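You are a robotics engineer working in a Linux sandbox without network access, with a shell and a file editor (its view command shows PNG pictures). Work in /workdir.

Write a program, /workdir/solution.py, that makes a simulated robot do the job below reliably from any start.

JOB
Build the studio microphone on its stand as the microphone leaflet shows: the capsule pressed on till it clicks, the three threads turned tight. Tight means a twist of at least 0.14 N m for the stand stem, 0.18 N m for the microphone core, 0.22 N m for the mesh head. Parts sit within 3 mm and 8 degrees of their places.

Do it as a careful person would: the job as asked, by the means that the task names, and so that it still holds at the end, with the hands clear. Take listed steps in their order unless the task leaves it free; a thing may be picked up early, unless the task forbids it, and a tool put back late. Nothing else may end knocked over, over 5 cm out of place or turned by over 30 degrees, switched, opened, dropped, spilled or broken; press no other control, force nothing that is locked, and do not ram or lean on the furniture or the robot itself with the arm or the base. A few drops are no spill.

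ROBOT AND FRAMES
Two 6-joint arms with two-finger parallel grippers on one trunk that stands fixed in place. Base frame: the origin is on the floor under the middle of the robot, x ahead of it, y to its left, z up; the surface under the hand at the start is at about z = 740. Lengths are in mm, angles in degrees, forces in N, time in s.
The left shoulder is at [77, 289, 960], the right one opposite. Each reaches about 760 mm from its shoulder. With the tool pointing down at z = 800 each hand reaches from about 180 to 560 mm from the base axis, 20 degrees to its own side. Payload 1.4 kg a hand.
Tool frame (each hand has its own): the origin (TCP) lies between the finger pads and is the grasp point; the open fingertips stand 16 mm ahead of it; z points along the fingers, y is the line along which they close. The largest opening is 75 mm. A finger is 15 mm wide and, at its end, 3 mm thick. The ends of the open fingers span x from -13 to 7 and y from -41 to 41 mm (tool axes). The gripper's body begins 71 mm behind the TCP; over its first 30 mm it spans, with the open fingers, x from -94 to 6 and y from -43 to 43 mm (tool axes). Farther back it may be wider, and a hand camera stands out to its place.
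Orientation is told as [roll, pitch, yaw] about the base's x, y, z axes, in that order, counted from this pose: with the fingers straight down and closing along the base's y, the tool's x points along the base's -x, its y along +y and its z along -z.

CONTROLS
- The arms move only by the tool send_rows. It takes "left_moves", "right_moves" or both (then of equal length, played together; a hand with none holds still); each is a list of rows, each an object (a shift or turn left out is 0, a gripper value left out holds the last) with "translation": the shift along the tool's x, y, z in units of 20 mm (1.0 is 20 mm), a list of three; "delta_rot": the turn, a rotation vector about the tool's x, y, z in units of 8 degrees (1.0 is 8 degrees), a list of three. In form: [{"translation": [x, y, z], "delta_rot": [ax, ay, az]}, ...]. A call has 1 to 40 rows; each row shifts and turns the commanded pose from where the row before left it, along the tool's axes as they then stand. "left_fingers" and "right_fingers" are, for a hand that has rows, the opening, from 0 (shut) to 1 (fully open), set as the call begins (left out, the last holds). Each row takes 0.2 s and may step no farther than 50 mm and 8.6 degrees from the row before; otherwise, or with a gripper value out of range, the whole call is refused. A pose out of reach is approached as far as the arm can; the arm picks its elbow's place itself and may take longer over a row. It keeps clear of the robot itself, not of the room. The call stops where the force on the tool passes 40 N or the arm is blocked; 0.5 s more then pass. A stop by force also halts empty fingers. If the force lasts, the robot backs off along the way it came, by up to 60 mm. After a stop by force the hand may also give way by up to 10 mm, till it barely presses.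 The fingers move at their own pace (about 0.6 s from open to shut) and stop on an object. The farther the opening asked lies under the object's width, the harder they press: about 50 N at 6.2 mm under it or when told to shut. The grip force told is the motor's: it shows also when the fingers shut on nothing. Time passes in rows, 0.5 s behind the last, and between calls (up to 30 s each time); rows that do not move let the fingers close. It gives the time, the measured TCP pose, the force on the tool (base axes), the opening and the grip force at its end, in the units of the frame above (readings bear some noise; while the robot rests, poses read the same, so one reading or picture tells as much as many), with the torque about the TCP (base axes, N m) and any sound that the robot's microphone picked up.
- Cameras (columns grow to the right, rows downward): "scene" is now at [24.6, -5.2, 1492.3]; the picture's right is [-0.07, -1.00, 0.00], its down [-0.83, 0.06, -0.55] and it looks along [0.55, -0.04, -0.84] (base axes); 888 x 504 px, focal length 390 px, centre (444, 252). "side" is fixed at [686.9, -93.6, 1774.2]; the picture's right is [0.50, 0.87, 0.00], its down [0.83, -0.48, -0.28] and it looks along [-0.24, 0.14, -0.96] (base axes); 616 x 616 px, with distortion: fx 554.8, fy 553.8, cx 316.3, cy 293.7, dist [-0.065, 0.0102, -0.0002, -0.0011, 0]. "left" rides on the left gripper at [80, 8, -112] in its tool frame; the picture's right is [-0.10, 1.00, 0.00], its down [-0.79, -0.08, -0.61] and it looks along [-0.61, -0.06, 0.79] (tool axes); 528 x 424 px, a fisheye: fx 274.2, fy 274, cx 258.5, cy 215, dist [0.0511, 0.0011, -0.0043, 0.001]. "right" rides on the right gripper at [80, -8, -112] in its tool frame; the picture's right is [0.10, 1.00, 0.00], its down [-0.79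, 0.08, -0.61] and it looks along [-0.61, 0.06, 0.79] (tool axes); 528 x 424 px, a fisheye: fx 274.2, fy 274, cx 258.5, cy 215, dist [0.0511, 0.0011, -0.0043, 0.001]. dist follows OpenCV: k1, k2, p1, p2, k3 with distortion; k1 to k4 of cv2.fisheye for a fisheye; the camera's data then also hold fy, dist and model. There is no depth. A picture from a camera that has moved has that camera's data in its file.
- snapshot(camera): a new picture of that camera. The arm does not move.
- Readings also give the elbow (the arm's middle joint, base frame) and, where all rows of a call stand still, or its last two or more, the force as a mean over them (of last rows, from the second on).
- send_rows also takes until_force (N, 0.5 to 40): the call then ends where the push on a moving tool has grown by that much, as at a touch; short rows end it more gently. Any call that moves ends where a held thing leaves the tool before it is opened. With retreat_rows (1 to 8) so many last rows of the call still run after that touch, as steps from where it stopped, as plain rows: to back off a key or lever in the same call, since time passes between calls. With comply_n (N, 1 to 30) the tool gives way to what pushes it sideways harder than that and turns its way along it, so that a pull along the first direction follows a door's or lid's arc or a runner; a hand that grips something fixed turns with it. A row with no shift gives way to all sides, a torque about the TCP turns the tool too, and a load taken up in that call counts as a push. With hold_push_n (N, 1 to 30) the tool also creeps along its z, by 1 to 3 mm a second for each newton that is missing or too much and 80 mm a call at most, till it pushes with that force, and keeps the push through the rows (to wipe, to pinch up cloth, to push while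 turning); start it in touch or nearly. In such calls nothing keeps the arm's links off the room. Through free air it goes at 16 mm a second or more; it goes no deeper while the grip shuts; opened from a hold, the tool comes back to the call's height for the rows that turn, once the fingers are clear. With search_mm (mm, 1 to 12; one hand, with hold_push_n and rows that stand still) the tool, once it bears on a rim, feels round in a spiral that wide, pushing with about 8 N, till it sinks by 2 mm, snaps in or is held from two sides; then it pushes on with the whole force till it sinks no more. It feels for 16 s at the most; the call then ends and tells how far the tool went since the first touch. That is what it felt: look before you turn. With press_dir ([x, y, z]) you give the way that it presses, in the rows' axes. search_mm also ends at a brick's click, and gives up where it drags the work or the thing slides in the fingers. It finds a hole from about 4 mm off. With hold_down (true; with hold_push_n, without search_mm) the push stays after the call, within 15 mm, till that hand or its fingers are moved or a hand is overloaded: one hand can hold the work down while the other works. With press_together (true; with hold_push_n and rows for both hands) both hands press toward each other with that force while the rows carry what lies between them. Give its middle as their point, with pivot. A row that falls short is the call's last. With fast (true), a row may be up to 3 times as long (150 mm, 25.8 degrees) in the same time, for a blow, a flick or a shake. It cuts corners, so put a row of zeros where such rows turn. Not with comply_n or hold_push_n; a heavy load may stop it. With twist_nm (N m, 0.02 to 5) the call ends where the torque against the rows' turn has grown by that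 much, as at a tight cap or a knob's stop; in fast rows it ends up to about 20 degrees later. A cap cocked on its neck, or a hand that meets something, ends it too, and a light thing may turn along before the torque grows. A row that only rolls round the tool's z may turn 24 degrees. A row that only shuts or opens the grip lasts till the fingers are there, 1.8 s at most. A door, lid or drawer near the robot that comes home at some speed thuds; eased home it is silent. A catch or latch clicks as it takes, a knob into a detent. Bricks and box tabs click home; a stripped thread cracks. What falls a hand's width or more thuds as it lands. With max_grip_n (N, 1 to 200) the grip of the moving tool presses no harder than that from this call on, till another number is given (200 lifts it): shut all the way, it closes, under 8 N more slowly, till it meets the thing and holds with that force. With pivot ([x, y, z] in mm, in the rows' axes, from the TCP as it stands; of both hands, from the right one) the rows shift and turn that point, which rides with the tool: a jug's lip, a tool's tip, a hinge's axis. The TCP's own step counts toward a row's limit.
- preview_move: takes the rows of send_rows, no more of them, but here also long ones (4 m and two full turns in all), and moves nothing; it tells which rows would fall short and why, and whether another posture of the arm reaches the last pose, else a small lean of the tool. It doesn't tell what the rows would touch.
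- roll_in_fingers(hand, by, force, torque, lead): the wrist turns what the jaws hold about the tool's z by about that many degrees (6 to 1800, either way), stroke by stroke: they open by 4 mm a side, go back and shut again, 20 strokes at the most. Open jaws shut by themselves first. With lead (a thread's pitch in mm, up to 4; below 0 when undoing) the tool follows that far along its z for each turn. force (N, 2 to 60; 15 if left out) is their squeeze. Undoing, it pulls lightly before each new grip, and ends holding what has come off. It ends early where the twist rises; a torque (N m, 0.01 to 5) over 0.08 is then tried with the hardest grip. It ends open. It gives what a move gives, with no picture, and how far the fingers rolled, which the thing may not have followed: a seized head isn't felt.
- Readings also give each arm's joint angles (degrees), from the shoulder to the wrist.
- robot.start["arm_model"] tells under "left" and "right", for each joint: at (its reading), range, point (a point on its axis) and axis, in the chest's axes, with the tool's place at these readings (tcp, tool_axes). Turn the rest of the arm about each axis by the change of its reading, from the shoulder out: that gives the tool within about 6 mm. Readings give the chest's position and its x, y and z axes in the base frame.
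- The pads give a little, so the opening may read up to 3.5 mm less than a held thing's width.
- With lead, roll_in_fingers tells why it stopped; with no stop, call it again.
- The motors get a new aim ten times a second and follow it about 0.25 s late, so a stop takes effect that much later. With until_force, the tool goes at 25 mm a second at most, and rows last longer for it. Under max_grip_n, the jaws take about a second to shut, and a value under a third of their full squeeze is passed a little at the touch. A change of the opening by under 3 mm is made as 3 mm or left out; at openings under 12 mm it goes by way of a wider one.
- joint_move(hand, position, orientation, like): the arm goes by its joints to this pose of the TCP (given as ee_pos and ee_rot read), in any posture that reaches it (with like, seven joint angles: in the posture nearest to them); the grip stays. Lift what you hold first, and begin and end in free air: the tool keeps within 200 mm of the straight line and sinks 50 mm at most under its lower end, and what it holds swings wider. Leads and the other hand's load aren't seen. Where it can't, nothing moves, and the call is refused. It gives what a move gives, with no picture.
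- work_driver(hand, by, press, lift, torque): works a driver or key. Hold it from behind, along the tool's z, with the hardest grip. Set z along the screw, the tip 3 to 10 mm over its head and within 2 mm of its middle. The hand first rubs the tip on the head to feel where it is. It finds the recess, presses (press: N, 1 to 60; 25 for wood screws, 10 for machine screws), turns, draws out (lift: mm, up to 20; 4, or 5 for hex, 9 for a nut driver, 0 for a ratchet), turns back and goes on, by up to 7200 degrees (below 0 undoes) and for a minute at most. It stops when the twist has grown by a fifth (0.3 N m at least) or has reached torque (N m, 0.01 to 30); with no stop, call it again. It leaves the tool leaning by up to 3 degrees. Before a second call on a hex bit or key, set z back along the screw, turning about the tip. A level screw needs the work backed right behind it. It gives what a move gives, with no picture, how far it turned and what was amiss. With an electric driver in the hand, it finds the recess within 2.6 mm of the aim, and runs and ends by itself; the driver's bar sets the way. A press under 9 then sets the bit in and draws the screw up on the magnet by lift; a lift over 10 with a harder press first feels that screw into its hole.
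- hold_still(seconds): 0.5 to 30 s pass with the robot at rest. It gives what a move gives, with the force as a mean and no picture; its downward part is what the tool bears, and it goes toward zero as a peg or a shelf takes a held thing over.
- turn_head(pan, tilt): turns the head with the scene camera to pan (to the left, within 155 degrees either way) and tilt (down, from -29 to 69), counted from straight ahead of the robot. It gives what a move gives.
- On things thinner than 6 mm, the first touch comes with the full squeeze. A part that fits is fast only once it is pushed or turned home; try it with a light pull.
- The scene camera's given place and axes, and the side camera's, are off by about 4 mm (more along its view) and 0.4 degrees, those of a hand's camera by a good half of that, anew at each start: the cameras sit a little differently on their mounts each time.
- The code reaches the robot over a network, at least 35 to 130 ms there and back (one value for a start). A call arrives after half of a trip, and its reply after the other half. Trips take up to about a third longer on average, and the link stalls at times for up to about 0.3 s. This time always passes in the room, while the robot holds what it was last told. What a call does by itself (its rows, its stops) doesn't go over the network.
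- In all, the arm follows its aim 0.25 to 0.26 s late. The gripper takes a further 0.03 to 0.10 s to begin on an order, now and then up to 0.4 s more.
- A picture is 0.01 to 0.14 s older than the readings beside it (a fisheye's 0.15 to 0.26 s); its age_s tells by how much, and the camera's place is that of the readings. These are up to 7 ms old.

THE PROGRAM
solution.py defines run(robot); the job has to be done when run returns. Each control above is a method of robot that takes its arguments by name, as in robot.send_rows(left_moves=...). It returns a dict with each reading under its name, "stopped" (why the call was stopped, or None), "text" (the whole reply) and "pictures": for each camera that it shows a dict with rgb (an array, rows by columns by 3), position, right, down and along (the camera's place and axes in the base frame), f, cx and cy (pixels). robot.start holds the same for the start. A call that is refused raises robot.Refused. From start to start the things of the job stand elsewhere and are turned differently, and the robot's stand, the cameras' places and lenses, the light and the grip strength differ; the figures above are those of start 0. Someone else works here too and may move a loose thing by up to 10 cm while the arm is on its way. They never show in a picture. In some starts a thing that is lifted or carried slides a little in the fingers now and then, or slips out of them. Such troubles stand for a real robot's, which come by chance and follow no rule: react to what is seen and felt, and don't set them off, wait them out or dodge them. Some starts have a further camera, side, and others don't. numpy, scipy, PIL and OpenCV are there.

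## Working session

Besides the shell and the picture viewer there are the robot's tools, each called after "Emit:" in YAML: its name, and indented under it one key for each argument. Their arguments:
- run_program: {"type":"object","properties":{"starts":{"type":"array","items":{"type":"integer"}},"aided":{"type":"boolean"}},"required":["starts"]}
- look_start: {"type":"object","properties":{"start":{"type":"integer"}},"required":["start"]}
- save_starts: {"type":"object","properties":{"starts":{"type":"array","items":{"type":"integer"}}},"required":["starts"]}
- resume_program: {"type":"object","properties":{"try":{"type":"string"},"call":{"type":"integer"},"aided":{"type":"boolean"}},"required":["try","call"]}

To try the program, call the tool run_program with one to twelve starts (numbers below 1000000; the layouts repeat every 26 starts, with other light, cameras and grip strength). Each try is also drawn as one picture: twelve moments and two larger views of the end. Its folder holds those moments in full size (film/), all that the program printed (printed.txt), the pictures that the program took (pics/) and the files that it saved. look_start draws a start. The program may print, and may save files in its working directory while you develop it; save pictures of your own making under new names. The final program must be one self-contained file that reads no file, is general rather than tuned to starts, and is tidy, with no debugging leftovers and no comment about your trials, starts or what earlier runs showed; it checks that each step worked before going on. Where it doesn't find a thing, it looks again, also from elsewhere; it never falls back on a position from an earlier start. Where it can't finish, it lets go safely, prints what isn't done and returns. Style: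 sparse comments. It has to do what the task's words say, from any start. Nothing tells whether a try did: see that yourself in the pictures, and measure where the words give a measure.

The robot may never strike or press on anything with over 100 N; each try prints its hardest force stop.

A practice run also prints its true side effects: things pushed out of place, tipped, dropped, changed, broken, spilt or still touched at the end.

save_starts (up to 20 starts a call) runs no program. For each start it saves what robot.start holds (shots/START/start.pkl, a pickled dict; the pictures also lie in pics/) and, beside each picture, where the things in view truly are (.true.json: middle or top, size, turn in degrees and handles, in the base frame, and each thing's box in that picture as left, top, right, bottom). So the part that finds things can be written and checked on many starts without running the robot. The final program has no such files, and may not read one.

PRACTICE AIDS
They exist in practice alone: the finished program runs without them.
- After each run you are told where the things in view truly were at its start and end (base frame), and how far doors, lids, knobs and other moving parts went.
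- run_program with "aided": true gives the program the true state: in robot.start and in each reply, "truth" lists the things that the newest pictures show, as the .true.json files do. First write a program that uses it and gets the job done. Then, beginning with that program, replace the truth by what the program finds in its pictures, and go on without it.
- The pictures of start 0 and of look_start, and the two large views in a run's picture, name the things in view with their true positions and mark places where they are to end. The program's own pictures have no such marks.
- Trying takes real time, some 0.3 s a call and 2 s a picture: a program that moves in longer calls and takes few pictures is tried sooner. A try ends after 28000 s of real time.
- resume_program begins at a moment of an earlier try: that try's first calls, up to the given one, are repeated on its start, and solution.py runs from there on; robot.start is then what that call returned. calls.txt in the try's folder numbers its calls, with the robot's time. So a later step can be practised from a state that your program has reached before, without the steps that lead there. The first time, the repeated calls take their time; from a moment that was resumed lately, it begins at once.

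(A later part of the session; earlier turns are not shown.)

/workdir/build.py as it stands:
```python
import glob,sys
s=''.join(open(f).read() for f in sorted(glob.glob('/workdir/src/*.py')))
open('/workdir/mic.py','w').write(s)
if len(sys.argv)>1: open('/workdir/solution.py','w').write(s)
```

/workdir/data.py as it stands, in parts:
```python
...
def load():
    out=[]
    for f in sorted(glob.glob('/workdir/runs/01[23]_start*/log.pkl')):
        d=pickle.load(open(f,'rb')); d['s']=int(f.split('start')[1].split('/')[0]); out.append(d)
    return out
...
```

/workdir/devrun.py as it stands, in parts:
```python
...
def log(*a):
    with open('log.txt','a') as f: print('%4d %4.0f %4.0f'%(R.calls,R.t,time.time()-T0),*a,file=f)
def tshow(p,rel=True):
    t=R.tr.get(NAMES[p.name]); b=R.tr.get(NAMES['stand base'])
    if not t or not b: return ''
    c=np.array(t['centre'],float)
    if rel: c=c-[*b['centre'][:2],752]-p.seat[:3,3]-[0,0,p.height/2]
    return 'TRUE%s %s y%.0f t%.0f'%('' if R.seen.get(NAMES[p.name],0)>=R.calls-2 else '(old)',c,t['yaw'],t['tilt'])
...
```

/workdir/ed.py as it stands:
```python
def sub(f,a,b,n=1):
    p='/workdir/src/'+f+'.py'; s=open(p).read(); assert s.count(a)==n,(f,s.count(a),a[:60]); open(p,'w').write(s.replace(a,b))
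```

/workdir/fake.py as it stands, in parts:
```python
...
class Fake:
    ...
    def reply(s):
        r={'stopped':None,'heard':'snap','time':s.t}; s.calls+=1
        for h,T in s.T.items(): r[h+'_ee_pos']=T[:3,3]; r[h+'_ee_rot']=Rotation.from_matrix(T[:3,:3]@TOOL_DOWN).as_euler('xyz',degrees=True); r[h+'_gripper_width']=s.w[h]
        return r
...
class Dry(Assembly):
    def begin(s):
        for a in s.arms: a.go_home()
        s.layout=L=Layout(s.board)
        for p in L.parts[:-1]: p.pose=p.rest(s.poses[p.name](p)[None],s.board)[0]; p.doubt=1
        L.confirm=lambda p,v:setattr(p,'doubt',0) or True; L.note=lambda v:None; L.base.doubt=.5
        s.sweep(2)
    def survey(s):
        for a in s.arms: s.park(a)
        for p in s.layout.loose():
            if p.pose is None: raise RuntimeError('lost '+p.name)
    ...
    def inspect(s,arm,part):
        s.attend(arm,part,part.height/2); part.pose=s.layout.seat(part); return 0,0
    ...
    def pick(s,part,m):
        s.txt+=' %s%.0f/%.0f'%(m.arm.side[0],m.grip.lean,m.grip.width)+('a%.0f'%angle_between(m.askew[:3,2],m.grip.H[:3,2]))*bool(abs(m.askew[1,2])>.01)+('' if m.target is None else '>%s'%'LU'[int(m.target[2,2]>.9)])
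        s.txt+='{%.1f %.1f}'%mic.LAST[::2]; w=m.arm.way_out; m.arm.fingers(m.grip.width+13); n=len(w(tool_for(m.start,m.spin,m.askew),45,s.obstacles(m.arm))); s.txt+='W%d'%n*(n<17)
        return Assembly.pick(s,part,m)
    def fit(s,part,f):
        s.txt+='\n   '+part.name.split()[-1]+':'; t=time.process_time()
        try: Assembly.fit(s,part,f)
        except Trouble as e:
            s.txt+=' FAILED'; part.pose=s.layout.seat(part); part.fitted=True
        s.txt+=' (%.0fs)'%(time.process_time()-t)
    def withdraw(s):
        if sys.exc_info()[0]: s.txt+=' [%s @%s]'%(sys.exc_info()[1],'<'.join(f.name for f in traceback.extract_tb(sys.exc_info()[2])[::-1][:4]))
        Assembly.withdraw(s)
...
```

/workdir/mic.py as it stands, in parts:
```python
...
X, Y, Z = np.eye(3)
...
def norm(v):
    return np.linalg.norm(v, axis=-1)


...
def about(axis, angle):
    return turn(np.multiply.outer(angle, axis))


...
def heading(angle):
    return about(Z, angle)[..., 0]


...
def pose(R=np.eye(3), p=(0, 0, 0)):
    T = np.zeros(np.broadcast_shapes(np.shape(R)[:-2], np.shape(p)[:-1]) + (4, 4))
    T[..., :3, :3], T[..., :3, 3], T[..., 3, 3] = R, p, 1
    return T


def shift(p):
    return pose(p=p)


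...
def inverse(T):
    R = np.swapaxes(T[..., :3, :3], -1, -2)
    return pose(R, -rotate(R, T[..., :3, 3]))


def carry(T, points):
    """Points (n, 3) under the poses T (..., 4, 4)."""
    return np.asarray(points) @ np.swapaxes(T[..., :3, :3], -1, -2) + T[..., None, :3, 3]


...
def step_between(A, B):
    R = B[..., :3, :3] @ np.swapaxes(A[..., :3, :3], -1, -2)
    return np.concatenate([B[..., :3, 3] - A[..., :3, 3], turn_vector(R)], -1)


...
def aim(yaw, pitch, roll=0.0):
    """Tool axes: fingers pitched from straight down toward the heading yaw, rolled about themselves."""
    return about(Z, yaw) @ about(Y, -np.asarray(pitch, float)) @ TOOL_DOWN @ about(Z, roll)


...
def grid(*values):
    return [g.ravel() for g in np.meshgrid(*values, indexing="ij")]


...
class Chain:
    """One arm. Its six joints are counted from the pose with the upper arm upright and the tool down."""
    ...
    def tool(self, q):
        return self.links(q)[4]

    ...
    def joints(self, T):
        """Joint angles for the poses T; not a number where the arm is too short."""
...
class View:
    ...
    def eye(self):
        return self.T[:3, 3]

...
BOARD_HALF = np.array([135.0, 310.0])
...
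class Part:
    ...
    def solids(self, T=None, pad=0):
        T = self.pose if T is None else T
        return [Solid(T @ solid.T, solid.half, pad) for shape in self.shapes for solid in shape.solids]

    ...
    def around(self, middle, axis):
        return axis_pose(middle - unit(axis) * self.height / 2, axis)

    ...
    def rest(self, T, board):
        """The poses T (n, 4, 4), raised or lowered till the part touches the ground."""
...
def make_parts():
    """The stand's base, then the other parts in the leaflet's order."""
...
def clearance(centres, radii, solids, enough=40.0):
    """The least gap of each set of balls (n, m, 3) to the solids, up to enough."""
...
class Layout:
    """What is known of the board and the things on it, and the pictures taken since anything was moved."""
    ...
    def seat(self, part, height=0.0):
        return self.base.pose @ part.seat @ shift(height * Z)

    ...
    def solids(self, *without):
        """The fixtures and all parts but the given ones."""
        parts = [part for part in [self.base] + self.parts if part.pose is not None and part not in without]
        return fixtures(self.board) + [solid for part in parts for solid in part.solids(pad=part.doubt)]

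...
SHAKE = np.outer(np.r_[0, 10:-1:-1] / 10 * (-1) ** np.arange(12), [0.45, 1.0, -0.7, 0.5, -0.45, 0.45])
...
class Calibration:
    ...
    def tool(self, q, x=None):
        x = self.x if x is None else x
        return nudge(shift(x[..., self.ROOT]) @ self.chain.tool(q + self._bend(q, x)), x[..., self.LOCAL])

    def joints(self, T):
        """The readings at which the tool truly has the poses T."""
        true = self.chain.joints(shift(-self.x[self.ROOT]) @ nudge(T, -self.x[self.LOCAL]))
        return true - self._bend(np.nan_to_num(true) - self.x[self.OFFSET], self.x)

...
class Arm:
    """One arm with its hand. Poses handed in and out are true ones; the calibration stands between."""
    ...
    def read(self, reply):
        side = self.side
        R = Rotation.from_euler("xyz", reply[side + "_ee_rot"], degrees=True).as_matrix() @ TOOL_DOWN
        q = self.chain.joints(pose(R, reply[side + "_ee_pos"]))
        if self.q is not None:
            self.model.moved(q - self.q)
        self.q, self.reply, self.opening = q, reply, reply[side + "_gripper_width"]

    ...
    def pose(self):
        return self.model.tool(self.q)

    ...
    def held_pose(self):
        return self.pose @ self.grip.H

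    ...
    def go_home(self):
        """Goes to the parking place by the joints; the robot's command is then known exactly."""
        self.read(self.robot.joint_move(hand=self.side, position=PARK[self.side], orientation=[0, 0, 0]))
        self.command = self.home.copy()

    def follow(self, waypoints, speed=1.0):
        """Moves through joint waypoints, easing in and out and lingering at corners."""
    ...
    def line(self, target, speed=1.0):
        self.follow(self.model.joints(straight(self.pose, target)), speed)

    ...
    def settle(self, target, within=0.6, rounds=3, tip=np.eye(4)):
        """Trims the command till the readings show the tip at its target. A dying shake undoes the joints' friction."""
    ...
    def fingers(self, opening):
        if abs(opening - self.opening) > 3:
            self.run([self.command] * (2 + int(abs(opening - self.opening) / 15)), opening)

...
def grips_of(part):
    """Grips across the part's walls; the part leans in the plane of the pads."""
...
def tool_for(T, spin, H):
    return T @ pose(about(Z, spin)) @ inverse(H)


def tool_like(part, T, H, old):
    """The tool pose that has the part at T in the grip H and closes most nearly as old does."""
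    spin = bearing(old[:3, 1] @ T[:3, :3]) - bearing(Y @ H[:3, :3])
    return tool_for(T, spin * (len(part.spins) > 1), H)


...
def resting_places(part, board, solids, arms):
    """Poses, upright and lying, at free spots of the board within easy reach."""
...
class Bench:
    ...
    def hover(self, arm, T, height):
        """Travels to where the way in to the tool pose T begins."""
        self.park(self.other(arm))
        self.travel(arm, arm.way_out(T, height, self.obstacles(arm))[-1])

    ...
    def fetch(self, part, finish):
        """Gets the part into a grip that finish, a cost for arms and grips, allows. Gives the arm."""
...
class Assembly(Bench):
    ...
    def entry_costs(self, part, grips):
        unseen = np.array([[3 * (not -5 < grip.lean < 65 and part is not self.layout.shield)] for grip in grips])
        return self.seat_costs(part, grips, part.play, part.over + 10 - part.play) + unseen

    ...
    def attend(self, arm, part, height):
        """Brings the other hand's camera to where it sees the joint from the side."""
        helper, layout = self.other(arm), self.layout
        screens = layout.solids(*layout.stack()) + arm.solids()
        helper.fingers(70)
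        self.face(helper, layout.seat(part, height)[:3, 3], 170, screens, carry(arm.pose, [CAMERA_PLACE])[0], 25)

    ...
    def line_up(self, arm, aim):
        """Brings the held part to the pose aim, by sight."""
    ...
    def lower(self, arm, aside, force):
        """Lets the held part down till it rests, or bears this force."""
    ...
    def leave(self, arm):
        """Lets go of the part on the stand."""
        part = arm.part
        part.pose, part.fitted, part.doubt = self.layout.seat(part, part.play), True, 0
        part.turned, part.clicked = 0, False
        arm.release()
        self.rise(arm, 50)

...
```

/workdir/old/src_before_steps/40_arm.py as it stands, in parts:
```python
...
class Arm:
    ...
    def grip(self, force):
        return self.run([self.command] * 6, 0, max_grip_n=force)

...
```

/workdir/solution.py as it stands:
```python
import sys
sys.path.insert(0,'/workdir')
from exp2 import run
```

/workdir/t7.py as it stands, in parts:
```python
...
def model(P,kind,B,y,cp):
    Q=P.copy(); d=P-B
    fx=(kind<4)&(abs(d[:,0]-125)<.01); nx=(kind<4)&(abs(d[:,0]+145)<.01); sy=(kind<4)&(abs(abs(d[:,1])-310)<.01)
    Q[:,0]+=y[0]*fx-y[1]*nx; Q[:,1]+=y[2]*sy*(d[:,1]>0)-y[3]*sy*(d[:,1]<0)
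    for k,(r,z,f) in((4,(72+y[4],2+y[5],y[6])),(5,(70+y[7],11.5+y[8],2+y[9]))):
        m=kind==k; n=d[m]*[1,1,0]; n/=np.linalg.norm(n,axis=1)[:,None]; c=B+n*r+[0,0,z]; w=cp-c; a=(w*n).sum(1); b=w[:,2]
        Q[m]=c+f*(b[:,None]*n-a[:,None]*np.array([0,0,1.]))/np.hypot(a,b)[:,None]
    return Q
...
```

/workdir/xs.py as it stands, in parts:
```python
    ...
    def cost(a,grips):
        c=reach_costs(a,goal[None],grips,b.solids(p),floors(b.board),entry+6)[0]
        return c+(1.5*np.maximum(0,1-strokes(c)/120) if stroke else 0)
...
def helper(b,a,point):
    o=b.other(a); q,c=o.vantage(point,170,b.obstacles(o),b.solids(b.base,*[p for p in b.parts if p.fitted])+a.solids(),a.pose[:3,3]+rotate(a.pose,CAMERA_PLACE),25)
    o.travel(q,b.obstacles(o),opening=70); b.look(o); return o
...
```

```bash
cd /workdir; python3 -c "
import pickle,numpy as np
np.set_printoptions(precision=2,suppress=True,linewidth=250)
for s in (3,19):
    o=pickle.load(open(f'runs/040_start{s}/stair.pkl','rb'))
    for j in (3,4,1,0):
        r=[x for x in o if x[0]==j]
        print(s,'J',j+1); 
        if s==3: print(' c',np.array([round(x[1][j]*100) for x in r]))
        print(' q',np.array([round(x[2][j]*100) for x in r])); 
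        Q=np.array([x[2] for x in r]); print(' others sd',Q.std(0))
"
```

```text
3 J 4
 c [  5  10  15  20  25  30  35  40  45  50  45  40  35  30  25  20  15  10   5   0  -5 -10 -15 -20 -25 -30 -35 -40 -35 -30 -25 -20 -15 -10  -5   0   5  10  15  20]
 q [ 13   0  -8  -8 -11 -11  -2  13  -9  13  13  13  15  29  29  59  48  46  48  49  48  51  -7  -3  -3  -3   1 -24 -20 -20 -20 -65 -66 -66   5   5   7   7   7   7]
 others sd [0.04 0.06 0.32 0.3  0.02 0.02]
3 J 5
 c [  5  10  15  20  25  30  35  40  45  50  45  40  35  30  25  20  15  10   5   0  -5 -10 -15 -20 -25 -30 -35 -40 -35 -30 -25 -20 -15 -10  -5   0   5  10  15  20]
 q [ 14  18  18  18  16  16  16  16  16  30  23  23  23  24  24  24  24  24  25  25  25  26  26 -22 -22 -22 -22 -22 -21 -20 -20 -20 -19 -19 -19 -19 -19 -19 -19 -19]
 others sd [0.03 0.07 0.19 0.19 0.21 0.05]
3 J 2
 c [  7  14  21  28  35  42  49  56  63  70  63  56  49  42  35  28  21  14   7   0  -7 -14 -21 -28 -35 -42 -49 -56 -49 -42 -35 -28 -21 -14  -7   0   7  14  21  28]
 q [  5  11  11  -7   6   4   7   5  -7  32  33  31  34  36  36  35  37  37  20  19  21  32  16  29   1   1  -5   2   2   2  -9  -4  -7  -1   0 -11  -1  -1  -1  -1]
 others sd [0.05 0.16 0.32 0.25 0.1  0.03]
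3 J 1
 c [  4   8  12  16  20  24  28  32  36  40  36  32  28  24  20  16  12   8   4   0  -4  -8 -12 -16 -20 -24 -28 -32 -28 -24 -20 -16 -12  -8  -4   0   4   8  12  16]
 q [ -5  -3 -12   3   9  10  11  16  15  28  30  24  22  22  22  11  11  11   1  -5  -5  -8 -12 -14 -16 -20 -23 -38 -35 -35 -32 -28 -28 -24 -24 -16 -16 -11 -11  -7]
 others sd [0.19 0.04 0.09 0.06 0.05 0.11]
19 J 4
 q [ 21  21  18  31  28  28  28  15  21  21  24  22  46  45  45  45  45  45  45  52  54  54 -26  -6  -5  -5  -4 -12 -12 -11 -11 -13 -12 -14 -24 -24 -24 -25 -25 -26]
 others sd [0.04 0.07 0.27 0.27 0.03 0.03]
19 J 5
 q [  6   9  10   9   9   9  15  16  16  16  16  16  16  16  17  17  18  18  13  16  16  16  -8  -8  -8  -8 -23 -17 -17 -17 -17 -20 -20 -20 -19 -11 -13 -13 -13  -5]
 others sd [0.05 0.06 0.16 0.15 0.15 0.04]
19 J 2
 q [ 11   9   9   4   2  -3  -6  10   1   1   3   5   0   1   5   8   7   7  13   4   6  -4   4  -1  -9  -7   1  -8  -8  -6  -7  -6 -14 -18  -2  -1   0  -8   4  -8]
 others sd [0.02 0.07 0.38 0.31 0.04 0.04]
19 J 1
 q [ -8   4   4   9   9   9  11  12  20  24  24  22  22  18  15  15  15   6   5  -1  -2  -2  -4 -21 -21 -28 -30 -37 -33 -31 -25 -23 -23 -32 -14  -8  -3  -3   0   0]
 others sd [0.18 0.03 0.15 0.12 0.08 0.08]
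```

```bash
cd /workdir; python3 -c "
import pickle,numpy as np
np.set_printoptions(precision=2,suppress=True,linewidth=250)
o=pickle.load(open('runs/040_start3/stair.pkl','rb'))
for x in o[:44]: print('%.2f'%x[1][x[0]],x[2],x[3],x[4])
"
```

```text
0.05 [-0.02  0.11 -0.24  0.13  0.05 -0.07] [ 520.3   59.9 1000.3] [27.3 34.4  0.  59.2 51.4 88.5 -2.3]
0.10 [-0.03 -0.    0.1  -0.    0.06 -0.06] [519.7  60.1 999.4] [27.3 34.3  0.  59.5 51.3 88.5 -2.3]
0.15 [-0.   -0.02  0.2  -0.08  0.05 -0.08] [519.8  60.3 999.1] [27.2 34.3  0.  59.5 51.3 88.5 -2.3]
0.20 [-0.   -0.02  0.2  -0.08  0.05 -0.08] [519.8  60.3 999.1] [27.2 34.3  0.  59.5 51.3 88.5 -2.3]
0.25 [-0.   -0.02  0.23 -0.11  0.05 -0.08] [519.8  60.3 999. ] [27.2 34.3  0.  59.5 51.3 88.5 -2.3]
0.30 [-0.   -0.02  0.23 -0.11  0.05 -0.08] [519.8  60.3 999. ] [27.2 34.3  0.  59.5 51.3 88.5 -2.3]
0.35 [-0.18 -0.04  0.45 -0.02  0.1  -0.03] [518.2  59.5 997.6] [27.4 34.3  0.  59.8 51.4 88.5 -2.3]
0.40 [-0.08  0.05  0.32  0.13  0.11 -0.03] [518.5  60.3 997.4] [27.3 34.3  0.  59.8 51.4 88.5 -2.3]
0.45 [-0.08 -0.08  0.56 -0.09  0.11 -0.03] [518.5  60.3 997.4] [27.3 34.3  0.  59.8 51.4 88.5 -2.3]
0.50 [-0.08  0.05  0.32  0.13  0.11 -0.03] [518.5  60.3 997.4] [27.3 34.3  0.  59.8 51.4 88.5 -2.3]
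0.45 [-0.08  0.05  0.32  0.13  0.11 -0.03] [518.5  60.3 997.4] [27.3 34.3  0.  59.7 51.4 88.5 -2.3]
0.40 [-0.08  0.05  0.32  0.13  0.11 -0.03] [518.5  60.3 997.4] [27.3 34.3  0.  59.7 51.4 88.5 -2.3]
0.35 [-0.08  0.05  0.29  0.15  0.11 -0.03] [518.5  60.3 997.5] [27.3 34.3  0.  59.7 51.4 88.5 -2.3]
0.30 [-0.08  0.02  0.08  0.29  0.1  -0.03] [518.6  60.3 998.8] [27.3 34.3  0.  59.5 51.6 88.5 -2.3]
0.25 [-0.08  0.02  0.08  0.29  0.1  -0.03] [518.6  60.3 998.8] [27.3 34.3  0.  59.5 51.6 88.5 -2.3]
0.20 [ 0.01  0.09 -0.48  0.59  0.04 -0.1 ] [ 519.5   60.6 1001.1] [27.2 34.3  0.  59.1 51.8 88.5 -2.3]
0.15 [-0.04  0.07 -0.36  0.48  0.08 -0.05] [ 519.3   60.2 1000.7] [27.3 34.4  0.  59.1 51.8 88.5 -2.3]
0.10 [-0.04  0.07 -0.32  0.46  0.08 -0.05] [ 519.3   60.2 1000.6] [27.3 34.4  0.  59.1 51.8 88.5 -2.3]
0.05 [-0.04  0.07 -0.36  0.48  0.08 -0.05] [ 519.3   60.2 1000.7] [27.3 34.4  0.  59.  51.8 88.5 -2.3]
0.00 [-0.06  0.08 -0.38  0.49  0.08 -0.04] [ 519.3   60.1 1000.7] [27.3 34.4  0.  59.  51.8 88.5 -2.3]
-0.05 [ 0.02  0.1  -0.38  0.48  0.1  -0.02] [ 519.7   60.7 1000.6] [27.2 34.4  0.  59.  51.8 88.5 -2.3]
-0.10 [-0.02  0.11 -0.42  0.51  0.06 -0.07] [ 519.5   60.3 1000.7] [27.3 34.4  0.  59.  51.8 88.5 -2.3]
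-0.15 [ 0.01  0.01  0.06 -0.07  0.04 -0.09] [520.2  60.2 999.7] [27.3 34.3  0.  59.4 51.3 88.4 -2.3]
-0.20 [-0.    0.03  0.01 -0.03  0.04 -0.08] [520.2  60.1 999.8] [27.3 34.3  0.  59.4 51.3 88.4 -2.3]
-0.25 [-0.    0.03  0.01 -0.03  0.04 -0.08] [520.2  60.1 999.8] [27.3 34.3  0.  59.4 51.3 88.4 -2.3]
-0.30 [-0.    0.03  0.01 -0.03  0.04 -0.08] [520.2  60.1 999.8] [27.3 34.3  0.  59.4 51.3 88.4 -2.3]
-0.35 [ 0.    0.06 -0.07  0.01  0.04 -0.09] [520.3  60.1 999.9] [27.3 34.3  0.  59.4 51.3 88.4 -2.3]
-0.40 [ 0.03  0.01 -0.27 -0.24  0.06 -0.01] [ 521.8   59.6 1002. ] [27.2 34.4  0.  59.  51.1 88.4 -2.3]
-0.35 [-0.06  0.14 -0.13 -0.2   0.07 -0.03] [ 521.    59.1 1000. ] [27.3 34.4  0.  59.3 51.1 88.5 -2.3]
-0.30 [-0.06  0.14 -0.13 -0.2   0.07 -0.03] [ 521.    59.1 1000. ] [27.3 34.4  0.  59.3 51.1 88.5 -2.3]
-0.25 [-0.06  0.14 -0.13 -0.2   0.07 -0.03] [ 521.    59.1 1000. ] [27.3 34.4  0.  59.3 51.1 88.5 -2.3]
-0.20 [-0.06 -0.12  0.76 -0.65  0.08 -0.03] [519.9  59.7 997.5] [27.3 34.2  0.  60.1 50.7 88.5 -2.3]
-0.15 [-0.05 -0.13  0.78 -0.66  0.07 -0.04] [519.9  59.8 997.5] [27.3 34.2  0.  60.1 50.7 88.5 -2.3]
-0.10 [-0.05 -0.13  0.78 -0.66  0.07 -0.04] [519.9  59.8 997.5] [27.3 34.2  0.  60.1 50.7 88.5 -2.3]
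-0.05 [-0.07  0.01  0.14  0.05  0.09 -0.03] [519.3  60.  999. ] [27.3 34.3  0.  59.6 51.3 88.4 -2.3]
0.00 [-0.04  0.01  0.14  0.05  0.07 -0.06] [519.4  60.2 999. ] [27.3 34.3  0.  59.6 51.3 88.4 -2.3]
0.05 [-0.03  0.03  0.1   0.07  0.07 -0.06] [519.5  60.2 999. ] [27.3 34.3  0.  59.6 51.3 88.4 -2.3]
0.10 [-0.06 -0.    0.13  0.07  0.08 -0.04] [519.3  60.1 999.1] [27.3 34.3  0.  59.6 51.3 88.4 -2.3]
0.15 [-0.06 -0.    0.13  0.07  0.08 -0.04] [519.3  60.1 999.1] [27.3 34.3  0.  59.6 51.3 88.4 -2.3]
0.20 [-0.06 -0.    0.13  0.07  0.08 -0.04] [519.3  60.1 999.1] [27.3 34.3  0.  59.6 51.3 88.4 -2.3]
0.05 [-0.09  0.1  -0.15  0.24  0.14 -0.1 ] [519.5  59.9 999.6] [27.3 34.4  0.  59.2 51.6 88.6 -2.3]
0.10 [-0.06  0.12 -0.2   0.27  0.18 -0.04] [519.7  60.2 999.7] [27.3 34.4  0.  59.2 51.6 88.6 -2.3]
0.15 [-0.06  0.12 -0.2   0.27  0.18 -0.04] [519.7  60.2 999.7] [27.3 34.4  0.  59.2 51.6 88.6 -2.3]
0.20 [-0.06  0.12 -0.2   0.27  0.18 -0.04] [519.7  60.2 999.7] [27.3 34.4  0.  59.2 51.6 88.6 -2.3]
```

```bash
cd /workdir; cat > exp2.py <<'EOF'
import sys; sys.path.insert(0,'/workdir')
from dev import *
import mic, pickle
def run(robot):
    arms=[mic.Arm(robot,s) for s in ('left','right')]
    for a in arms: a.go_home()
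    a=arms[0]; out=[]
    T=pose(aim(-30,35),[520,60,1000]); q0=a.chain.joints(T)
    a.follow([q0]); a.run(q0+SHAKE)
    E=np.eye(6)
    for name,pat in (('j6 1.5',[1.5*E[5],-1.5*E[5],1.5*E[5],0*E[5],0*E[5]]),('j6 5',[4*E[5],-4*E[5],4*E[5],0*E[5],0*E[5]]),('none',[0*E[5]]*5)):
      for j,step in ((3,.1),(1,.15)):
        for d in [0]*3+[1]*6+[-1]*10+[1]*4:
            c=a.command.copy(); c[j]+=d*step
            a.run(c+np.array(pat)); out.append((name,j,c-q0,a.q-q0,np.array(a.reply['left_ee_pos']),np.array(a.reply['left_joint angles'])))
        a.run(q0+SHAKE)
    pickle.dump(out,open('stair.pkl','wb')); print(a.reply['text'])
EOF
```

```text
(no output)
```

Emit:
run_program:
  starts: [3]

```text
start 3: the program ran to its end; ended at 257 s after 148 calls; force stops 0; side effects: none; picture: runs/041_start3/film.png
truly, at the start (base frame, mm): rubber damper middle [518.0, 292.0, 757.0], turned 176.0 degrees; microphone sleeve middle [408.0, 30.0, 776.0], turned -56.0 degrees; trim ring middle [411.0, -249.0, 756.0], turned 107.0 degrees; pop shield middle [592.0, -210.0, 852.0], turned -90.0 degrees; stand stem middle [499.0, 363.0, 752.0], turned 108.0 degrees; microphone core middle [421.0, 284.0, 772.0], turned -14.0 degrees; microphone capsule middle [439.0, -88.0, 762.0], turned -124.0 degrees; mesh head middle [704.0, -128.0, 762.0], turned 93.0 degrees; microphone stand base middle [530.0, 30.0, 768.0], turned -90.0 degrees; microphone work board middle [520.0, 30.0, 754.0], turned -90.0 degrees; folded orange t-shirt middle [513.0, -410.0, 771.0], turned -89.0 degrees; folded orange t-shirt middle [523.0, -406.0, 750.0], turned -91.0 degrees
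truly, at the end (base frame, mm): rubber damper middle [518.0, 292.0, 757.0], turned 176.0 degrees; microphone sleeve middle [408.0, 30.0, 776.0], turned -56.0 degrees; trim ring middle [411.0, -249.0, 756.0], turned 107.0 degrees; pop shield middle [592.0, -210.0, 852.0], turned -90.0 degrees; stand stem middle [499.0, 363.0, 752.0], turned 108.0 degrees; microphone core middle [421.0, 284.0, 772.0], turned -14.0 degrees; microphone capsule middle [439.0, -88.0, 762.0], turned -124.0 degrees; mesh head middle [704.0, -128.0, 762.0], turned 93.0 degrees; microphone stand base middle [530.0, 30.0, 768.0], turned -90.0 degrees; microphone work board middle [520.0, 30.0, 754.0], turned -90.0 degrees; folded orange t-shirt middle [513.0, -410.0, 771.0], turned -89.0 degrees; folded orange t-shirt middle [523.0, -406.0, 750.0], turned -91.0 degrees; earplug case middle [530.0, -695.0, 749.0], turned -2.0 degrees
time: 256.6
left_ee_pos: [520.1, 61.7, 997.5]
left_ee_rot: [0.1, -34.9, -30.1]
left_wrist_force: [-0.5, 0.1, 0.2]
left_moment: [0.02, -0.02, -0.01]
left_gripper_width: 74.9
left_gripper_force: 0.2
left_joint angles: [27.0, 34.1, 0.0, 60.2, 50.8, 88.3, -2.5]
left_elbow: [209.8, 224.0, 1179.0]
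right_ee_pos: [280.4, -450.5, 1000.2]
right_ee_rot: [-0.4, -0.1, 0.1]
right_wrist_force: [-0.3, -0.1, 0.6]
right_moment: [-0.03, -0.01, 0.02]
right_gripper_width: 74.9
right_gripper_force: 0.1
right_joint angles: [-29.5, 6.8, 0.0, 92.8, 80.1, 90.3, -29.5]
right_elbow: [105.0, -325.0, 1221.9]
left joints allow a turn about the tool's z of: [120.0, -120.0]
chest position: [0.1, 0.1, 960.2]
chest axes: [[1.0, 0.0, 0.0], [0.0, 1.0, 0.0], [0.0, 0.0, 1.0]]
head pan, tilt: [0.7, 52.7]
```

```bash
cd /workdir; python3 -c "
import pickle,numpy as np
np.set_printoptions(precision=2,suppress=True,linewidth=250)
o=pickle.load(open('runs/041_start3/stair.pkl','rb'))
for n in ('j6 1.5','j6 5','none'):
    for j in (3,1):
        r=[x for x in o if x[1]==j and x[0]==n]
        print(n,'J',j+1); 
        f=lambda v:''.join('%4d'%round(x*100) for x in v)
        print(' c ',f([x[2][j] for x in r]))
        for k in (0,1,2,3): print(' q%d'%(k+1),f([x[3][k] for x in r])); 
"
```

```text
j6 1.5 J 4
 c     0   0   0  10  20  30  40  50  60  50  40  30  20  10   0 -10 -20 -30 -40 -30 -20 -10   0
 q1    1   4  -2  -2  -3   5   3  -3  -2   2   3  -1   6   2  -6   9   3  -3  15  12  12   8  15
 q2    9  11   4   1  14   3  14  10   6  12  17   5   3   0  16  19  36  27  22  27  34  18  37
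 q3    1   6  15   1 -34 -11 -47 -13  -1 -34 -39  -8   6  21 -23 -24 -90 -18  -7 -26 -58 -18 -90
 q4   -1  -7  -9  18  50  38  74  53  56  82  72  34   2 -11   7   6  44 -28 -35 -21  14 -10  53
j6 1.5 J 2
 c     0   0   0  15  30  45  60  75  90  75  60  45  30  15   0 -15 -30 -45 -60 -45 -30 -15   0
 q1    9  -2   4  11   3   4  11  21  13  19  18   8   8  12  20  16  14  14  11   6  21  13  18
 q2   50  37  47  39  44  86  85  85 102 120 123 110  98  74  75  64  56  61  22  34  37  32  57
 q3  -98 -50 -84 -41 -52-120 -74 -57 -49 -97-122 -81 -90 -49 -82 -98-115-156 -95-109-138-101-137
 q4   49  23  57   3  39  83  29  23  18  58  80  31  42  16  38  34  60  95  43  46  82  31  70
j6 5 J 4
 c     0   0   0  10  20  30  40  50  60  50  40  30  20  10   0 -10 -20 -30 -40 -30 -20 -10   0
 q1   21  14  16  22  23  25  22  18  18  21  21  27  19  30  17  20  14  21  26  23  19  15  28
 q2   52  58  64  54  62  53  59  66  53  60  54  50  50  47  39  42  52  55  26  18  20  25   9
 q3  -80 -90-116 -81-109 -69-125-142 -92-126-101 -85 -87 -84 -58 -52 -83 -78   1 -24 -56 -25   8
 q4   28  52  63  48  88  57 117 146 110 137  87  76  77  68  20  10  32   4 -56 -24  17 -10 -16
j6 5 J 2
 c     0   0   0  15  30  45  60  75  90  75  60  45  30  15   0 -15 -30 -45 -60 -45 -30 -15   0
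 q1   25  28  20  22   6  22  21  17  21  24  19  25  10  16  21  17  30  36  19  27  23  27  18
 q2   15  22  15  12  30  35  37  52  71  63  77  65  31  37   8   6 -28 -50 -42 -48 -45 -30 -37
 q3  -29 -36 -17  32 -24  48  52  16  16  73   4  22  47  22  23 -30  72  75  35  45  57  28  77
 q4    5  15  -7 -43  14 -23 -38  -9 -17 -65   9 -16 -28  -9  -1  26 -43 -64 -13 -26 -41 -18 -40
none J 4
 c     0   0   0  10  20  30  40  50  60  50  40  30  20  10   0 -10 -20 -30 -40 -30 -20 -10   0
 q1   25  25  25  24  21  21  20  20  22  22  24  24  26  26  26  25  25  26  17  17  22  22  17
 q2  -25 -25 -25 -26 -41 -38 -42 -42 -34 -37 -32 -32 -33 -33 -21 -11 -16 -13 -13 -20 -20 -21 -22
 q3   96  96  93  94 136 128 134 134 120 125 118 115  87  84  40  20  22  18  72  86  89  93  95
 q4  -70 -70 -67 -67 -74 -70 -72 -72 -56 -57 -45 -42 -32 -30 -28  -8 -16 -14 -89 -95 -79 -81 -82
none J 2
 c     0   0   0  15  30  45  60  75  90  75  60  45  30  15   0 -15 -30 -45 -60 -45 -30 -15   0
 q1   21  22  22  16  21  22  21  24  20  17  19  20  18  20  21  19  22  21  18  21  21  22  20
 q2  -36 -46 -46 -48 -21  -9 -13 -17  11  14  20  20   3   1 -15 -18  -8  -8 -41 -41 -39 -48 -45
 q3   98 117 114 129  79  67  98 140 101 100  79  64 114 116 100 104  60  29  55  76  57  85 113
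 q4  -51 -71 -68 -81 -37 -27 -55 -82 -51 -53 -38 -22 -77 -76 -65 -65 -31 -10 -43 -54 -18 -46 -67
```

```bash
cd /workdir; cat > t48.py <<'EOF'
from dev import *
st=pickle.load(open('shots/3/start.pkl','rb')); ch=Chain(st,'left'); q0=ch.joints(pose(aim(-30,35),[520,60,1000]))
o=pickle.load(open('runs/041_start3/stair.pkl','rb'))
for n in ('j6 1.5','j6 5','none'):
    for j in (3,1):
        r=[x for x in o if x[1]==j and x[0]==n]
        print(n,'J',j+1); f=lambda v:''.join('%4d'%round(x) for x in v)
        E=np.array([step_between(ch.tool(q0+x[2]),ch.tool(q0+x[3])) for x in r]); R=about(Z,q0[0])
        print(' c ',f([x[2][j]*100 for x in r]))
        for k,l in enumerate('rtz'): print(' %s '%l,f((E[:,:3]@R)[:,k]*10))
        print(' pi',f((E[:,3:]@R)[:,1]*100))
EOF
python3 t48.py
```

```text
j6 1.5 J 4
 c     0   0   0  10  20  30  40  50  60  50  40  30  20  10   0 -10 -20 -30 -40 -30 -20 -10   0
 r     0   1  -1  -3   0   0   3   3   2  -1   1   1   5   2   5   3   5   7   2   6   7   7  10
 t    -1   0  -3  -4  -4   0   1  -6  -5   1  -2  -2   4   0  -6   2  -1  -5  10   5   4   3   7
 z    -9 -12 -11  -3   4   2  11  -1  -3   5   3   0  -2  -9  -1  -5  12 -12 -16  -9  -1  -5  13
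 pi   10  11  10  11  11   1   1   1   1  10  11   0 -10   0   1  11  11  11  21  11  11   1   1
j6 1.5 J 2
 c     0   0   0  15  30  45  60  75  90  75  60  45  30  15   0 -15 -30 -45 -60 -45 -30 -15   0
 r    15   9   7  13   2   8  13  10   9  11  11  18  16  13  16  22  19  19  19  22  15  23  19
 t     2  -7   1   5  -1   3   8  15   8   7  10   8   6  10  13  11  10   9   7   2  14   8  11
 z     8  -6   0   4  13  22  18  22  16   9   5 -13 -12 -24 -22 -15 -15 -14 -21 -10  12  16  21
 pi    1  11  20 -14   1   5 -19 -25 -19   6  21  15  20  25  31  15  30  45  30  15  11 -25  -9
j6 5 J 4
 c     0   0   0  10  20  30  40  50  60  50  40  30  20  10   0 -10 -20 -30 -40 -30 -20 -10   0
 r    17  12  16  14  12  15  13  11  13   9  17  12   8   7  13  11   9  15   8   6   5   9   4
 t    10   6  10  11  12  14  13  14  14  15  15  15  13  16  11  12   9  14  14  11  13   9  16
 z    -2  -5   4  -4   1  -9  11  12   2  10   6   0   0   0  -2  -9  -4  -6 -20  -2  10  -7 -10
 pi    1  21  10  11  21  11  11  20  10  21   0  11  21  21   1  11  20  10  11   1   0   1   1
j6 5 J 2
 c     0   0   0  15  30  45  60  75  90  75  60  45  30  15   0 -15 -30 -45 -60 -45 -30 -15   0
 r     8   7   9   6   2  -7  -3  -3   0   1  -4   0  -4  -2  -6   1  -6   1  -4  -4  -3  -3 -11
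 t    17  15  15  14   3  18  14  14  14  14  13  15   2  13  15   7  17  24  15  16  14  21  11
 z     4   0  -1  -9  12 -17  -5  11   9 -23 -19 -28 -25 -31 -21  -4 -38 -30 -35 -20 -14  -1  -8
 pi   -9   1 -10 -14 -10  15  -9 -15 -19  -4  31  26  21  35  31  16  31   6  40  16   1  -5   1
none J 4
 c     0   0   0  10  20  30  40  50  60  50  40  30  20  10   0 -10 -20 -30 -40 -30 -20 -10   0
 r    -5  -5  -5  -1  -9  -4  -2   2   5   0  -6 -10  -9 -13  -3  -8 -10 -13  -4  -3  -7  -3   1
 t    18  18  18  16  15  15  14  14  16  16  18  18  19  19  19  18  17  17  14  14  17  17  14
 z   -24 -24 -23 -21 -30 -28 -26 -24 -23 -25 -29 -30 -14 -15  -1  -3  -1  -2 -24 -23 -27 -26 -24
 pi    0   0   0 -10   0 -10 -20 -30 -30 -20   0  10   0  10 -10  10  10  20  10   0  10   0 -10
none J 2
 c     0   0   0  15  30  45  60  75  90  75  60  45  30  15   0 -15 -30 -45 -60 -45 -30 -15   0
 r   -13 -12 -12 -13 -14 -14 -14 -18 -17 -15 -13 -13  -8  -8  -7  -8  -5  -2   1  -2 -11 -11 -12
 t    19  20  20  15  16  17  16  15  13  11  12  13  14  16  14  12  14  13  13  15  15  16  15
 z   -19 -19 -18 -10   3  11  13   9  16   1  -7 -13 -33 -45 -37 -49 -50 -48 -42 -40 -24 -15 -18
 pi   10   0   0 -15 -10 -15 -30 -35 -30 -15   0  15  10  25  20  35  50  55  30  25  30   5   0
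```

```bash
cd /workdir; cp -r src old/src_040; cat > /tmp/e1.py <<'EOF'
from ed import sub
sub('50_grasp','''    global LAST; LAST = total.min(), start[arm, grip], picks[:, arm, :, grip].min()
''','')
sub('50_grasp','''    size = part.size
    x, y = grid(''','''    size = min(part.size, 55)
    x, y = grid(''')
sub('50_grasp','''    poses = []
    while np.isfinite(cost.min()) and len(poses) < 8:
        spot = spots[cost.argmin()]
        cost[norm(spots - spot) < 75] = np.inf
        axes = np.vstack([Z, heading(np.arange(0, 360, 45.0))]) if part.height > 15 else Z[None]
        poses.append(part.rest(part.around(spot, axes), board))
    return np.vstack(poses) if poses else np.zeros((0, 4, 4))
''','''    axes = np.vstack([Z, heading(np.arange(0, 360, 45.0))])[[part.round] + [part.height > 15] * 8]
    poses = np.zeros((0, 4, 4))
    while np.isfinite(cost.min()) and len(poses) < 8 * len(axes):
        spot = spots[cost.argmin()]
        cost[norm(spots - spot) < 75] = np.inf
        found = part.rest(part.around(spot, axes), board)
        points = carry(found, part.points)
        on_board = (np.abs(carry(inverse(board) @ found, part.points)[..., :2]) < BOARD_HALF).all((1, 2))
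        poses = np.vstack([poses, found[on_board & (clearance(points, 0 * points[0, :, 0], solids) > 8)]])
    return poses
''')
sub('50_grasp','''    return tool_for(T, spin * (len(part.spins) > 1), H)''','''    return tool_for(T, spin * part.round, H)''')
sub('50_grasp','''if len(part.spins) > 1 else (0,):''','''if part.round else (0,):''')
sub('30_parts','''either_way=False,
                 spins=np.arange(0, 360, 5.0)):''','''either_way=False):''')
sub('30_parts','''        self.squeeze, self.either_way, self.spins = squeeze, either_way, spins
''','''        self.squeeze, self.either_way, self.round = squeeze, either_way, len(shapes) == 1
        self.spins = np.arange(0, 360, 5.0) if self.round else np.zeros(1)
''')
sub('30_parts','''entry=16, spins=np.zeros(1),
             bands=''','''entry=16, bands=''')
sub('30_parts','squeeze=12','squeeze=20')
sub('60_bench','''            if np.isfinite(costs.min()):
                break''','''            if np.isfinite(costs).any():
                break''')
sub('70_steps','''        helper.fingers(70)
''','''        if helper.part is None:
            helper.fingers(70)
''')
sub('70_steps','if off < 4 and height < part.entry - 2:','if off < 8 and height < part.entry - 2:')
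EOF
python3 - <<'EOF'
import sys; sys.path.insert(0,'/workdir'); exec(open('/tmp/e1.py').read())
EOF
grep -n "LAST" fake.py src/*.py
cat > exp.py <<'EOF'
import devrun
from devrun import *
DATA=[]
class Exp(Assembly):
    def rel(s,arm): return arm.held_pose[:3,3]-s.layout.seat(arm.part)[:3,3]
    def jq(s,arm,spots):
        part=arm.part; S=s.layout.seat(part); T=tool_like(part,S,arm.grip.H,arm.pose)
        return arm.model.joints(shift(spots)@T)+arm.lead
    def peck(s,arm,trim,v):
        e=arm.part.entry; r=s.rel(arm)
        hs=e+np.array([4,8,8,8,6,4,2,0,-2,-4,-6,-6.]); n=len(hs); sign=(-1.)**np.arange(n)
        xy=np.tile(trim*[1,1,0],(n,1))
        amp={'P':np.zeros(n),'S':np.array([0,1,1,.9,.75,.6,.45,.3,.2,.1,0,0]),'D':np.array([0]+[.55]*10+[0]),'T':np.array([0,1,1,.9,.75,.6,.45,.3,.2,.1,0,0])}[v]
        q=s.jq(arm,xy+np.outer(hs,Z))+np.outer(sign*amp,SHAKE[1])
        if v=='T':
            k=np.arange(1,13); ring=heading(k*90.)*(3*np.sin(np.pi*k/12))[:,None]
            q=np.vstack([q[:-1],s.jq(arm,xy[0]+ring+np.outer(e-5+2.5*(-1.)**k,Z)),q[-1],q[-1]])
        arm.run(q)
        return s.rel(arm)
    def trials(s,part,variants,n):
        layout=s.layout; rng=np.random.default_rng(1)
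        arm=s.fetch(part,s.entry_costs(part,grips_of(part)).min(-1))
        spin=part.spins[s.entry_costs(part,[arm.grip])[s.arms.index(arm),0].argmin()]
        T0=tool_for(layout.seat(part,part.over+8),spin,arm.grip.H)
        s.hover(arm,T0,10); s.attend(arm,part,part.entry)
        for k in range(n):
            s.line_up(arm,layout.seat(part,part.entry+5))
            for v in variants:
                arm.settle(tool_like(part,layout.seat(part,part.entry+5),arm.grip.H,T0),.6,tip=arm.grip.H)
                out=[]; trim=np.zeros(3); ok=False
                for _ in range(8):
                    r=s.peck(arm,trim,v); out.append(r)
                    if r[2]<part.entry-2: ok=True; break
                    trim=np.clip(trim-.6*r,-3,3)
                log('TRIAL',part.name.split()[-1],v,ok,len(out),*[o-[0,0,part.entry] for o in out],tshow(part))
                DATA.append((part.name,k,v,ok,np.array(out)-[0,0,part.entry],arm.q))
                hs=np.linspace(r[2],part.entry+12,7)[1:]
                arm.run(s.jq(arm,r*[1,1,0]+np.outer(hs,Z))+np.outer((-1)**np.arange(6)*.4,SHAKE[1]))
                arm.line(shift(rng.normal(size=3)*[3,3,0])@arm.pose,.4)
            pickle.dump(DATA,open('data.pkl','wb'))
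        s.line_up(arm,layout.seat(part,part.entry+4)); trim=np.zeros(3)
        for _ in range(15):
            r=s.peck(arm,trim,'S')
            if r[2]<part.entry-2: break
            trim=np.clip(trim-.6*r,-3,3)
        s.lower(arm,np.zeros(3),4.5); s.leave(arm); s.inspect(arm,part)
    def build(s,done):
        s.begin(); P=s.layout.parts
        s.fit(P[0],s.screw); s.survey()
        for part,var,n in ((P[1],'PSDT',7),(P[-1],'PSDT',3)):
            try: s.trials(part,var,n)
            except Trouble: s.withdraw()
            s.survey()
def run(robot):
    mic.Assembly=Exp; devrun.run(robot)
EOF
sed -i 's/mic.LAST/0/g' fake.py; python3 build.py; echo "import sys
sys.path.insert(0,'/workdir')
from exp import run" > solution.py; python3 -c "
import exp,mic
print([(p.name,p.round,len(p.spins)) for p in mic.make_parts()])
L=mic.Layout(mic.shift([520,30,752]))
class A: chain=type('c',(),{'root':mic.np.array([60,300,960.])})
for p in L.parts: print(p.name,len(mic.resting_places(p,L.board,L.solids(p),[A])))
"; grep -n "0\b" fake.py | head -0
```

```text
fake.py:53:        s.txt+='{%.1f %.1f}'%mic.LAST[::2]; w=m.arm.way_out; m.arm.fingers(m.grip.width+13); n=len(w(tool_for(m.start,m.spin,m.askew),45,s.obstacles(m.arm))); s.txt+='W%d'%n*(n<17)
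[('stand base', False, 1), ('stand stem', True, 72), ('rubber damper', True, 72), ('microphone core', True, 72), ('sleeve', True, 72), ('trim ring', True, 72), ('capsule', True, 72), ('mesh head', True, 72), ('pop shield', False, 1)]
stand stem 72
rubber damper 8
microphone core 63
sleeve 72
trim ring 8
capsule 72
mesh head 72
pop shield 12
```

```bash
cd /workdir; sed -i "s/s.txt+='{%.1f %.1f}'%0\[::2\]; //" fake.py; sed -n 53p fake.py
```

```text
        w=m.arm.way_out; m.arm.fingers(m.grip.width+13); n=len(w(tool_for(m.start,m.spin,m.askew),45,s.obstacles(m.arm))); s.txt+='W%d'%n*(n<17)
```

Emit:
run_program:
  starts: [3,19,0,6]
  aided: true

```text
start 3: the program ran to its end; ended at 2154 s after 824 calls; force stops 0; side effects: none; picture: runs/042_start3/film.png
truly, at the start (base frame, mm): rubber damper middle [518.0, 292.0, 757.0], turned 176.0 degrees; microphone sleeve middle [408.0, 30.0, 776.0], turned -56.0 degrees; trim ring middle [411.0, -249.0, 756.0], turned 107.0 degrees; pop shield middle [592.0, -210.0, 852.0], turned -90.0 degrees; stand stem middle [499.0, 363.0, 752.0], turned 108.0 degrees; microphone core middle [421.0, 284.0, 772.0], turned -14.0 degrees; microphone capsule middle [439.0, -88.0, 762.0], turned -124.0 degrees; mesh head middle [704.0, -128.0, 762.0], turned 93.0 degrees; microphone stand base middle [530.0, 30.0, 768.0], turned -90.0 degrees; microphone work board middle [520.0, 30.0, 754.0], turned -90.0 degrees; folded orange t-shirt middle [513.0, -410.0, 771.0], turned -89.0 degrees; folded orange t-shirt middle [523.0, -406.0, 750.0], turned -91.0 degrees
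truly, at the end (base frame, mm): rubber damper middle [494.0, 55.0, 779.0], turned -31.0 degrees; microphone sleeve middle [408.0, 30.0, 776.0], turned -56.0 degrees; trim ring middle [411.0, -249.0, 756.0], turned 107.0 degrees; pop shield middle [480.0, 28.0, 866.0], turned -90.0 degrees; stand stem middle [534.0, 28.0, 805.0], turned 67.0 degrees; microphone core middle [422.0, 283.0, 772.0], turned -14.0 degrees; microphone capsule middle [439.0, -88.0, 762.0], turned -124.0 degrees; mesh head middle [704.0, -128.0, 762.0], turned 93.0 degrees; folded orange t-shirt middle [513.0, -410.0, 771.0], turned -89.0 degrees; folded orange t-shirt middle [523.0, -406.0, 750.0], turned -91.0 degrees; earplug case middle [530.0, -695.0, 749.0], turned -2.0 degrees
The microphone is built.
calls 824 sim 2154 real 2640

start 19: the program ran to its end; ended at 2162 s after 850 calls; force stops 0; side effects: none; picture: runs/042_start19/film.png
truly, at the start (base frame, mm): rubber damper middle [478.0, 218.0, 757.0], turned -146.0 degrees; microphone sleeve middle [677.0, 163.0, 776.0], turned -26.0 degrees; trim ring middle [440.0, -260.0, 756.0], turned 136.0 degrees; pop shield middle [642.0, -310.0, 852.0], turned -90.0 degrees; stand stem middle [450.0, 142.0, 764.0], turned 90.0 degrees; microphone core middle [533.0, 122.0, 772.0], turned -60.0 degrees; microphone capsule middle [562.0, -237.0, 762.0], turned 15.0 degrees; mesh head middle [693.0, -56.0, 775.0], turned 80.0 degrees; folded orange t-shirt middle [563.0, -510.0, 771.0], turned -89.0 degrees; folded orange t-shirt middle [573.0, -506.0, 750.0], turned -91.0 degrees
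truly, at the end (base frame, mm): rubber damper middle [624.0, -52.0, 771.0], turned 74.0 degrees; microphone sleeve middle [677.0, 163.0, 776.0], turned -26.0 degrees; trim ring middle [440.0, -260.0, 756.0], turned 136.0 degrees; pop shield middle [421.0, 66.0, 756.0], turned -116.0 degrees; stand stem middle [581.0, -70.0, 805.0], turned -139.0 degrees; microphone core middle [531.0, 130.0, 772.0], turned 82.0 degrees; microphone capsule middle [562.0, -237.0, 762.0], turned 15.0 degrees; mesh head middle [693.0, -56.0, 775.0], turned 80.0 degrees; folded orange t-shirt middle [563.0, -510.0, 771.0], turned -89.0 degrees; folded orange t-shirt middle [573.0, -506.0, 750.0], turned -91.0 degrees
The microphone is built.
calls 850 sim 2162 real 2602

start 0: the program ran to its end; ended at 1836 s after 715 calls; force stops 0; side effects: none; picture: runs/042_start0/film.png
truly, at the start (base frame, mm): rubber damper middle [342.0, 180.0, 757.0], turned 69.0 degrees; microphone sleeve middle [645.0, 147.0, 762.0], turned 88.0 degrees; trim ring middle [329.0, -147.0, 754.0], turned -128.0 degrees; pop shield middle [542.0, -310.0, 852.0], turned -90.0 degrees; stand stem middle [342.0, 46.0, 764.0], turned -54.0 degrees; microphone core middle [639.0, 381.0, 760.0], turned 52.0 degrees; microphone capsule middle [602.0, -185.0, 762.0], turned 67.0 degrees; mesh head middle [401.0, -216.0, 775.0], turned 12.0 degrees; microphone stand base middle [480.0, -70.0, 768.0], turned -90.0 degrees; microphone work board middle [470.0, -70.0, 754.0], turned -90.0 degrees; folded orange t-shirt middle [463.0, -510.0, 771.0], turned -89.0 degrees; folded orange t-shirt middle [473.0, -506.0, 750.0], turned -91.0 degrees
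truly, at the end (base frame, mm): rubber damper middle [482.0, -69.0, 821.0], turned 26.0 degrees; microphone sleeve middle [645.0, 147.0, 762.0], turned 88.0 degrees; trim ring middle [327.0, -147.0, 753.0], turned -130.0 degrees; pop shield middle [431.0, -68.0, 866.0], turned -91.0 degrees; stand stem middle [482.0, -68.0, 805.0], turned 119.0 degrees; microphone core middle [639.0, 381.0, 760.0], turned 52.0 degrees; microphone capsule middle [602.0, -185.0, 762.0], turned 67.0 degrees; mesh head middle [401.0, -216.0, 775.0], turned 12.0 degrees; folded orange t-shirt middle [463.0, -510.0, 771.0], turned -89.0 degrees; folded orange t-shirt middle [473.0, -506.0, 750.0], turned -91.0 degrees; yellow block middle [515.0, 658.0, 752.0], turned -86.0 degrees; red block middle [593.0, 658.0, 765.0], turned -95.0 degrees
The microphone is built.
calls 715 sim 1836 real 2020

start 6: the program ran to its end; ended at 1883 s after 769 calls; force stops 0; side effects: none; picture: runs/042_start6/film.png
truly, at the start (base frame, mm): rubber damper middle [497.0, 349.0, 753.0], turned -62.0 degrees; microphone sleeve middle [363.0, 290.0, 776.0], turned 0.0 degrees; trim ring middle [444.0, -242.0, 756.0], turned 157.0 degrees; pop shield middle [492.0, -210.0, 852.0], turned -90.0 degrees; stand stem middle [434.0, 253.0, 764.0], turned -90.0 degrees; microphone core middle [541.0, 205.0, 771.0], turned 80.0 degrees; microphone capsule middle [515.0, -136.0, 762.0], turned -27.0 degrees; mesh head middle [549.0, 7.0, 775.0], turned -93.0 degrees; microphone stand base middle [430.0, 30.0, 768.0], turned -90.0 degrees; microphone work board middle [420.0, 30.0, 754.0], turned -90.0 degrees
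truly, at the end (base frame, mm): rubber damper middle [432.0, 30.0, 821.0], turned 162.0 degrees; microphone sleeve middle [363.0, 290.0, 776.0], turned 0.0 degrees; trim ring middle [444.0, -242.0, 756.0], turned 157.0 degrees; pop shield middle [380.0, 30.0, 866.0], turned -91.0 degrees; stand stem middle [432.0, 30.0, 805.0], turned 154.0 degrees; microphone core middle [542.0, 206.0, 771.0], turned 81.0 degrees; microphone capsule middle [515.0, -136.0, 762.0], turned -27.0 degrees; mesh head middle [549.0, 7.0, 775.0], turned -93.0 degrees; folded orange t-shirt middle [413.0, -410.0, 771.0], turned -89.0 degrees; folded orange t-shirt middle [423.0, -406.0, 750.0], turned -91.0 degrees; earplug case middle [430.0, -695.0, 749.0], turned -2.0 degrees; yellow block middle [465.0, 758.0, 752.0], turned -86.0 degrees; orange t-shirt middle [665.0, -456.0, 778.0], its own corners (two of the hem, then the upper outer ends) [[653.0, -475.0, 745.0], [662.0, -423.0, 746.0], [636.0, -367.0, 745.0], [726.0, -505.0, 745.0]], the middle of its top edge [658.0, -430.0, 813.0], 18% lying open
Trying again: the left hand was stopped: stopped in row 6 (left hand): the held thing left the tool; the commanded pose is now the measured one
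Not done: the right hand has no free way. Still to fit: stand stem, rubber damper, microphone core, sleeve, trim ring, capsule, mesh head, pop shield.
calls 769 sim 1883 real 2119
```

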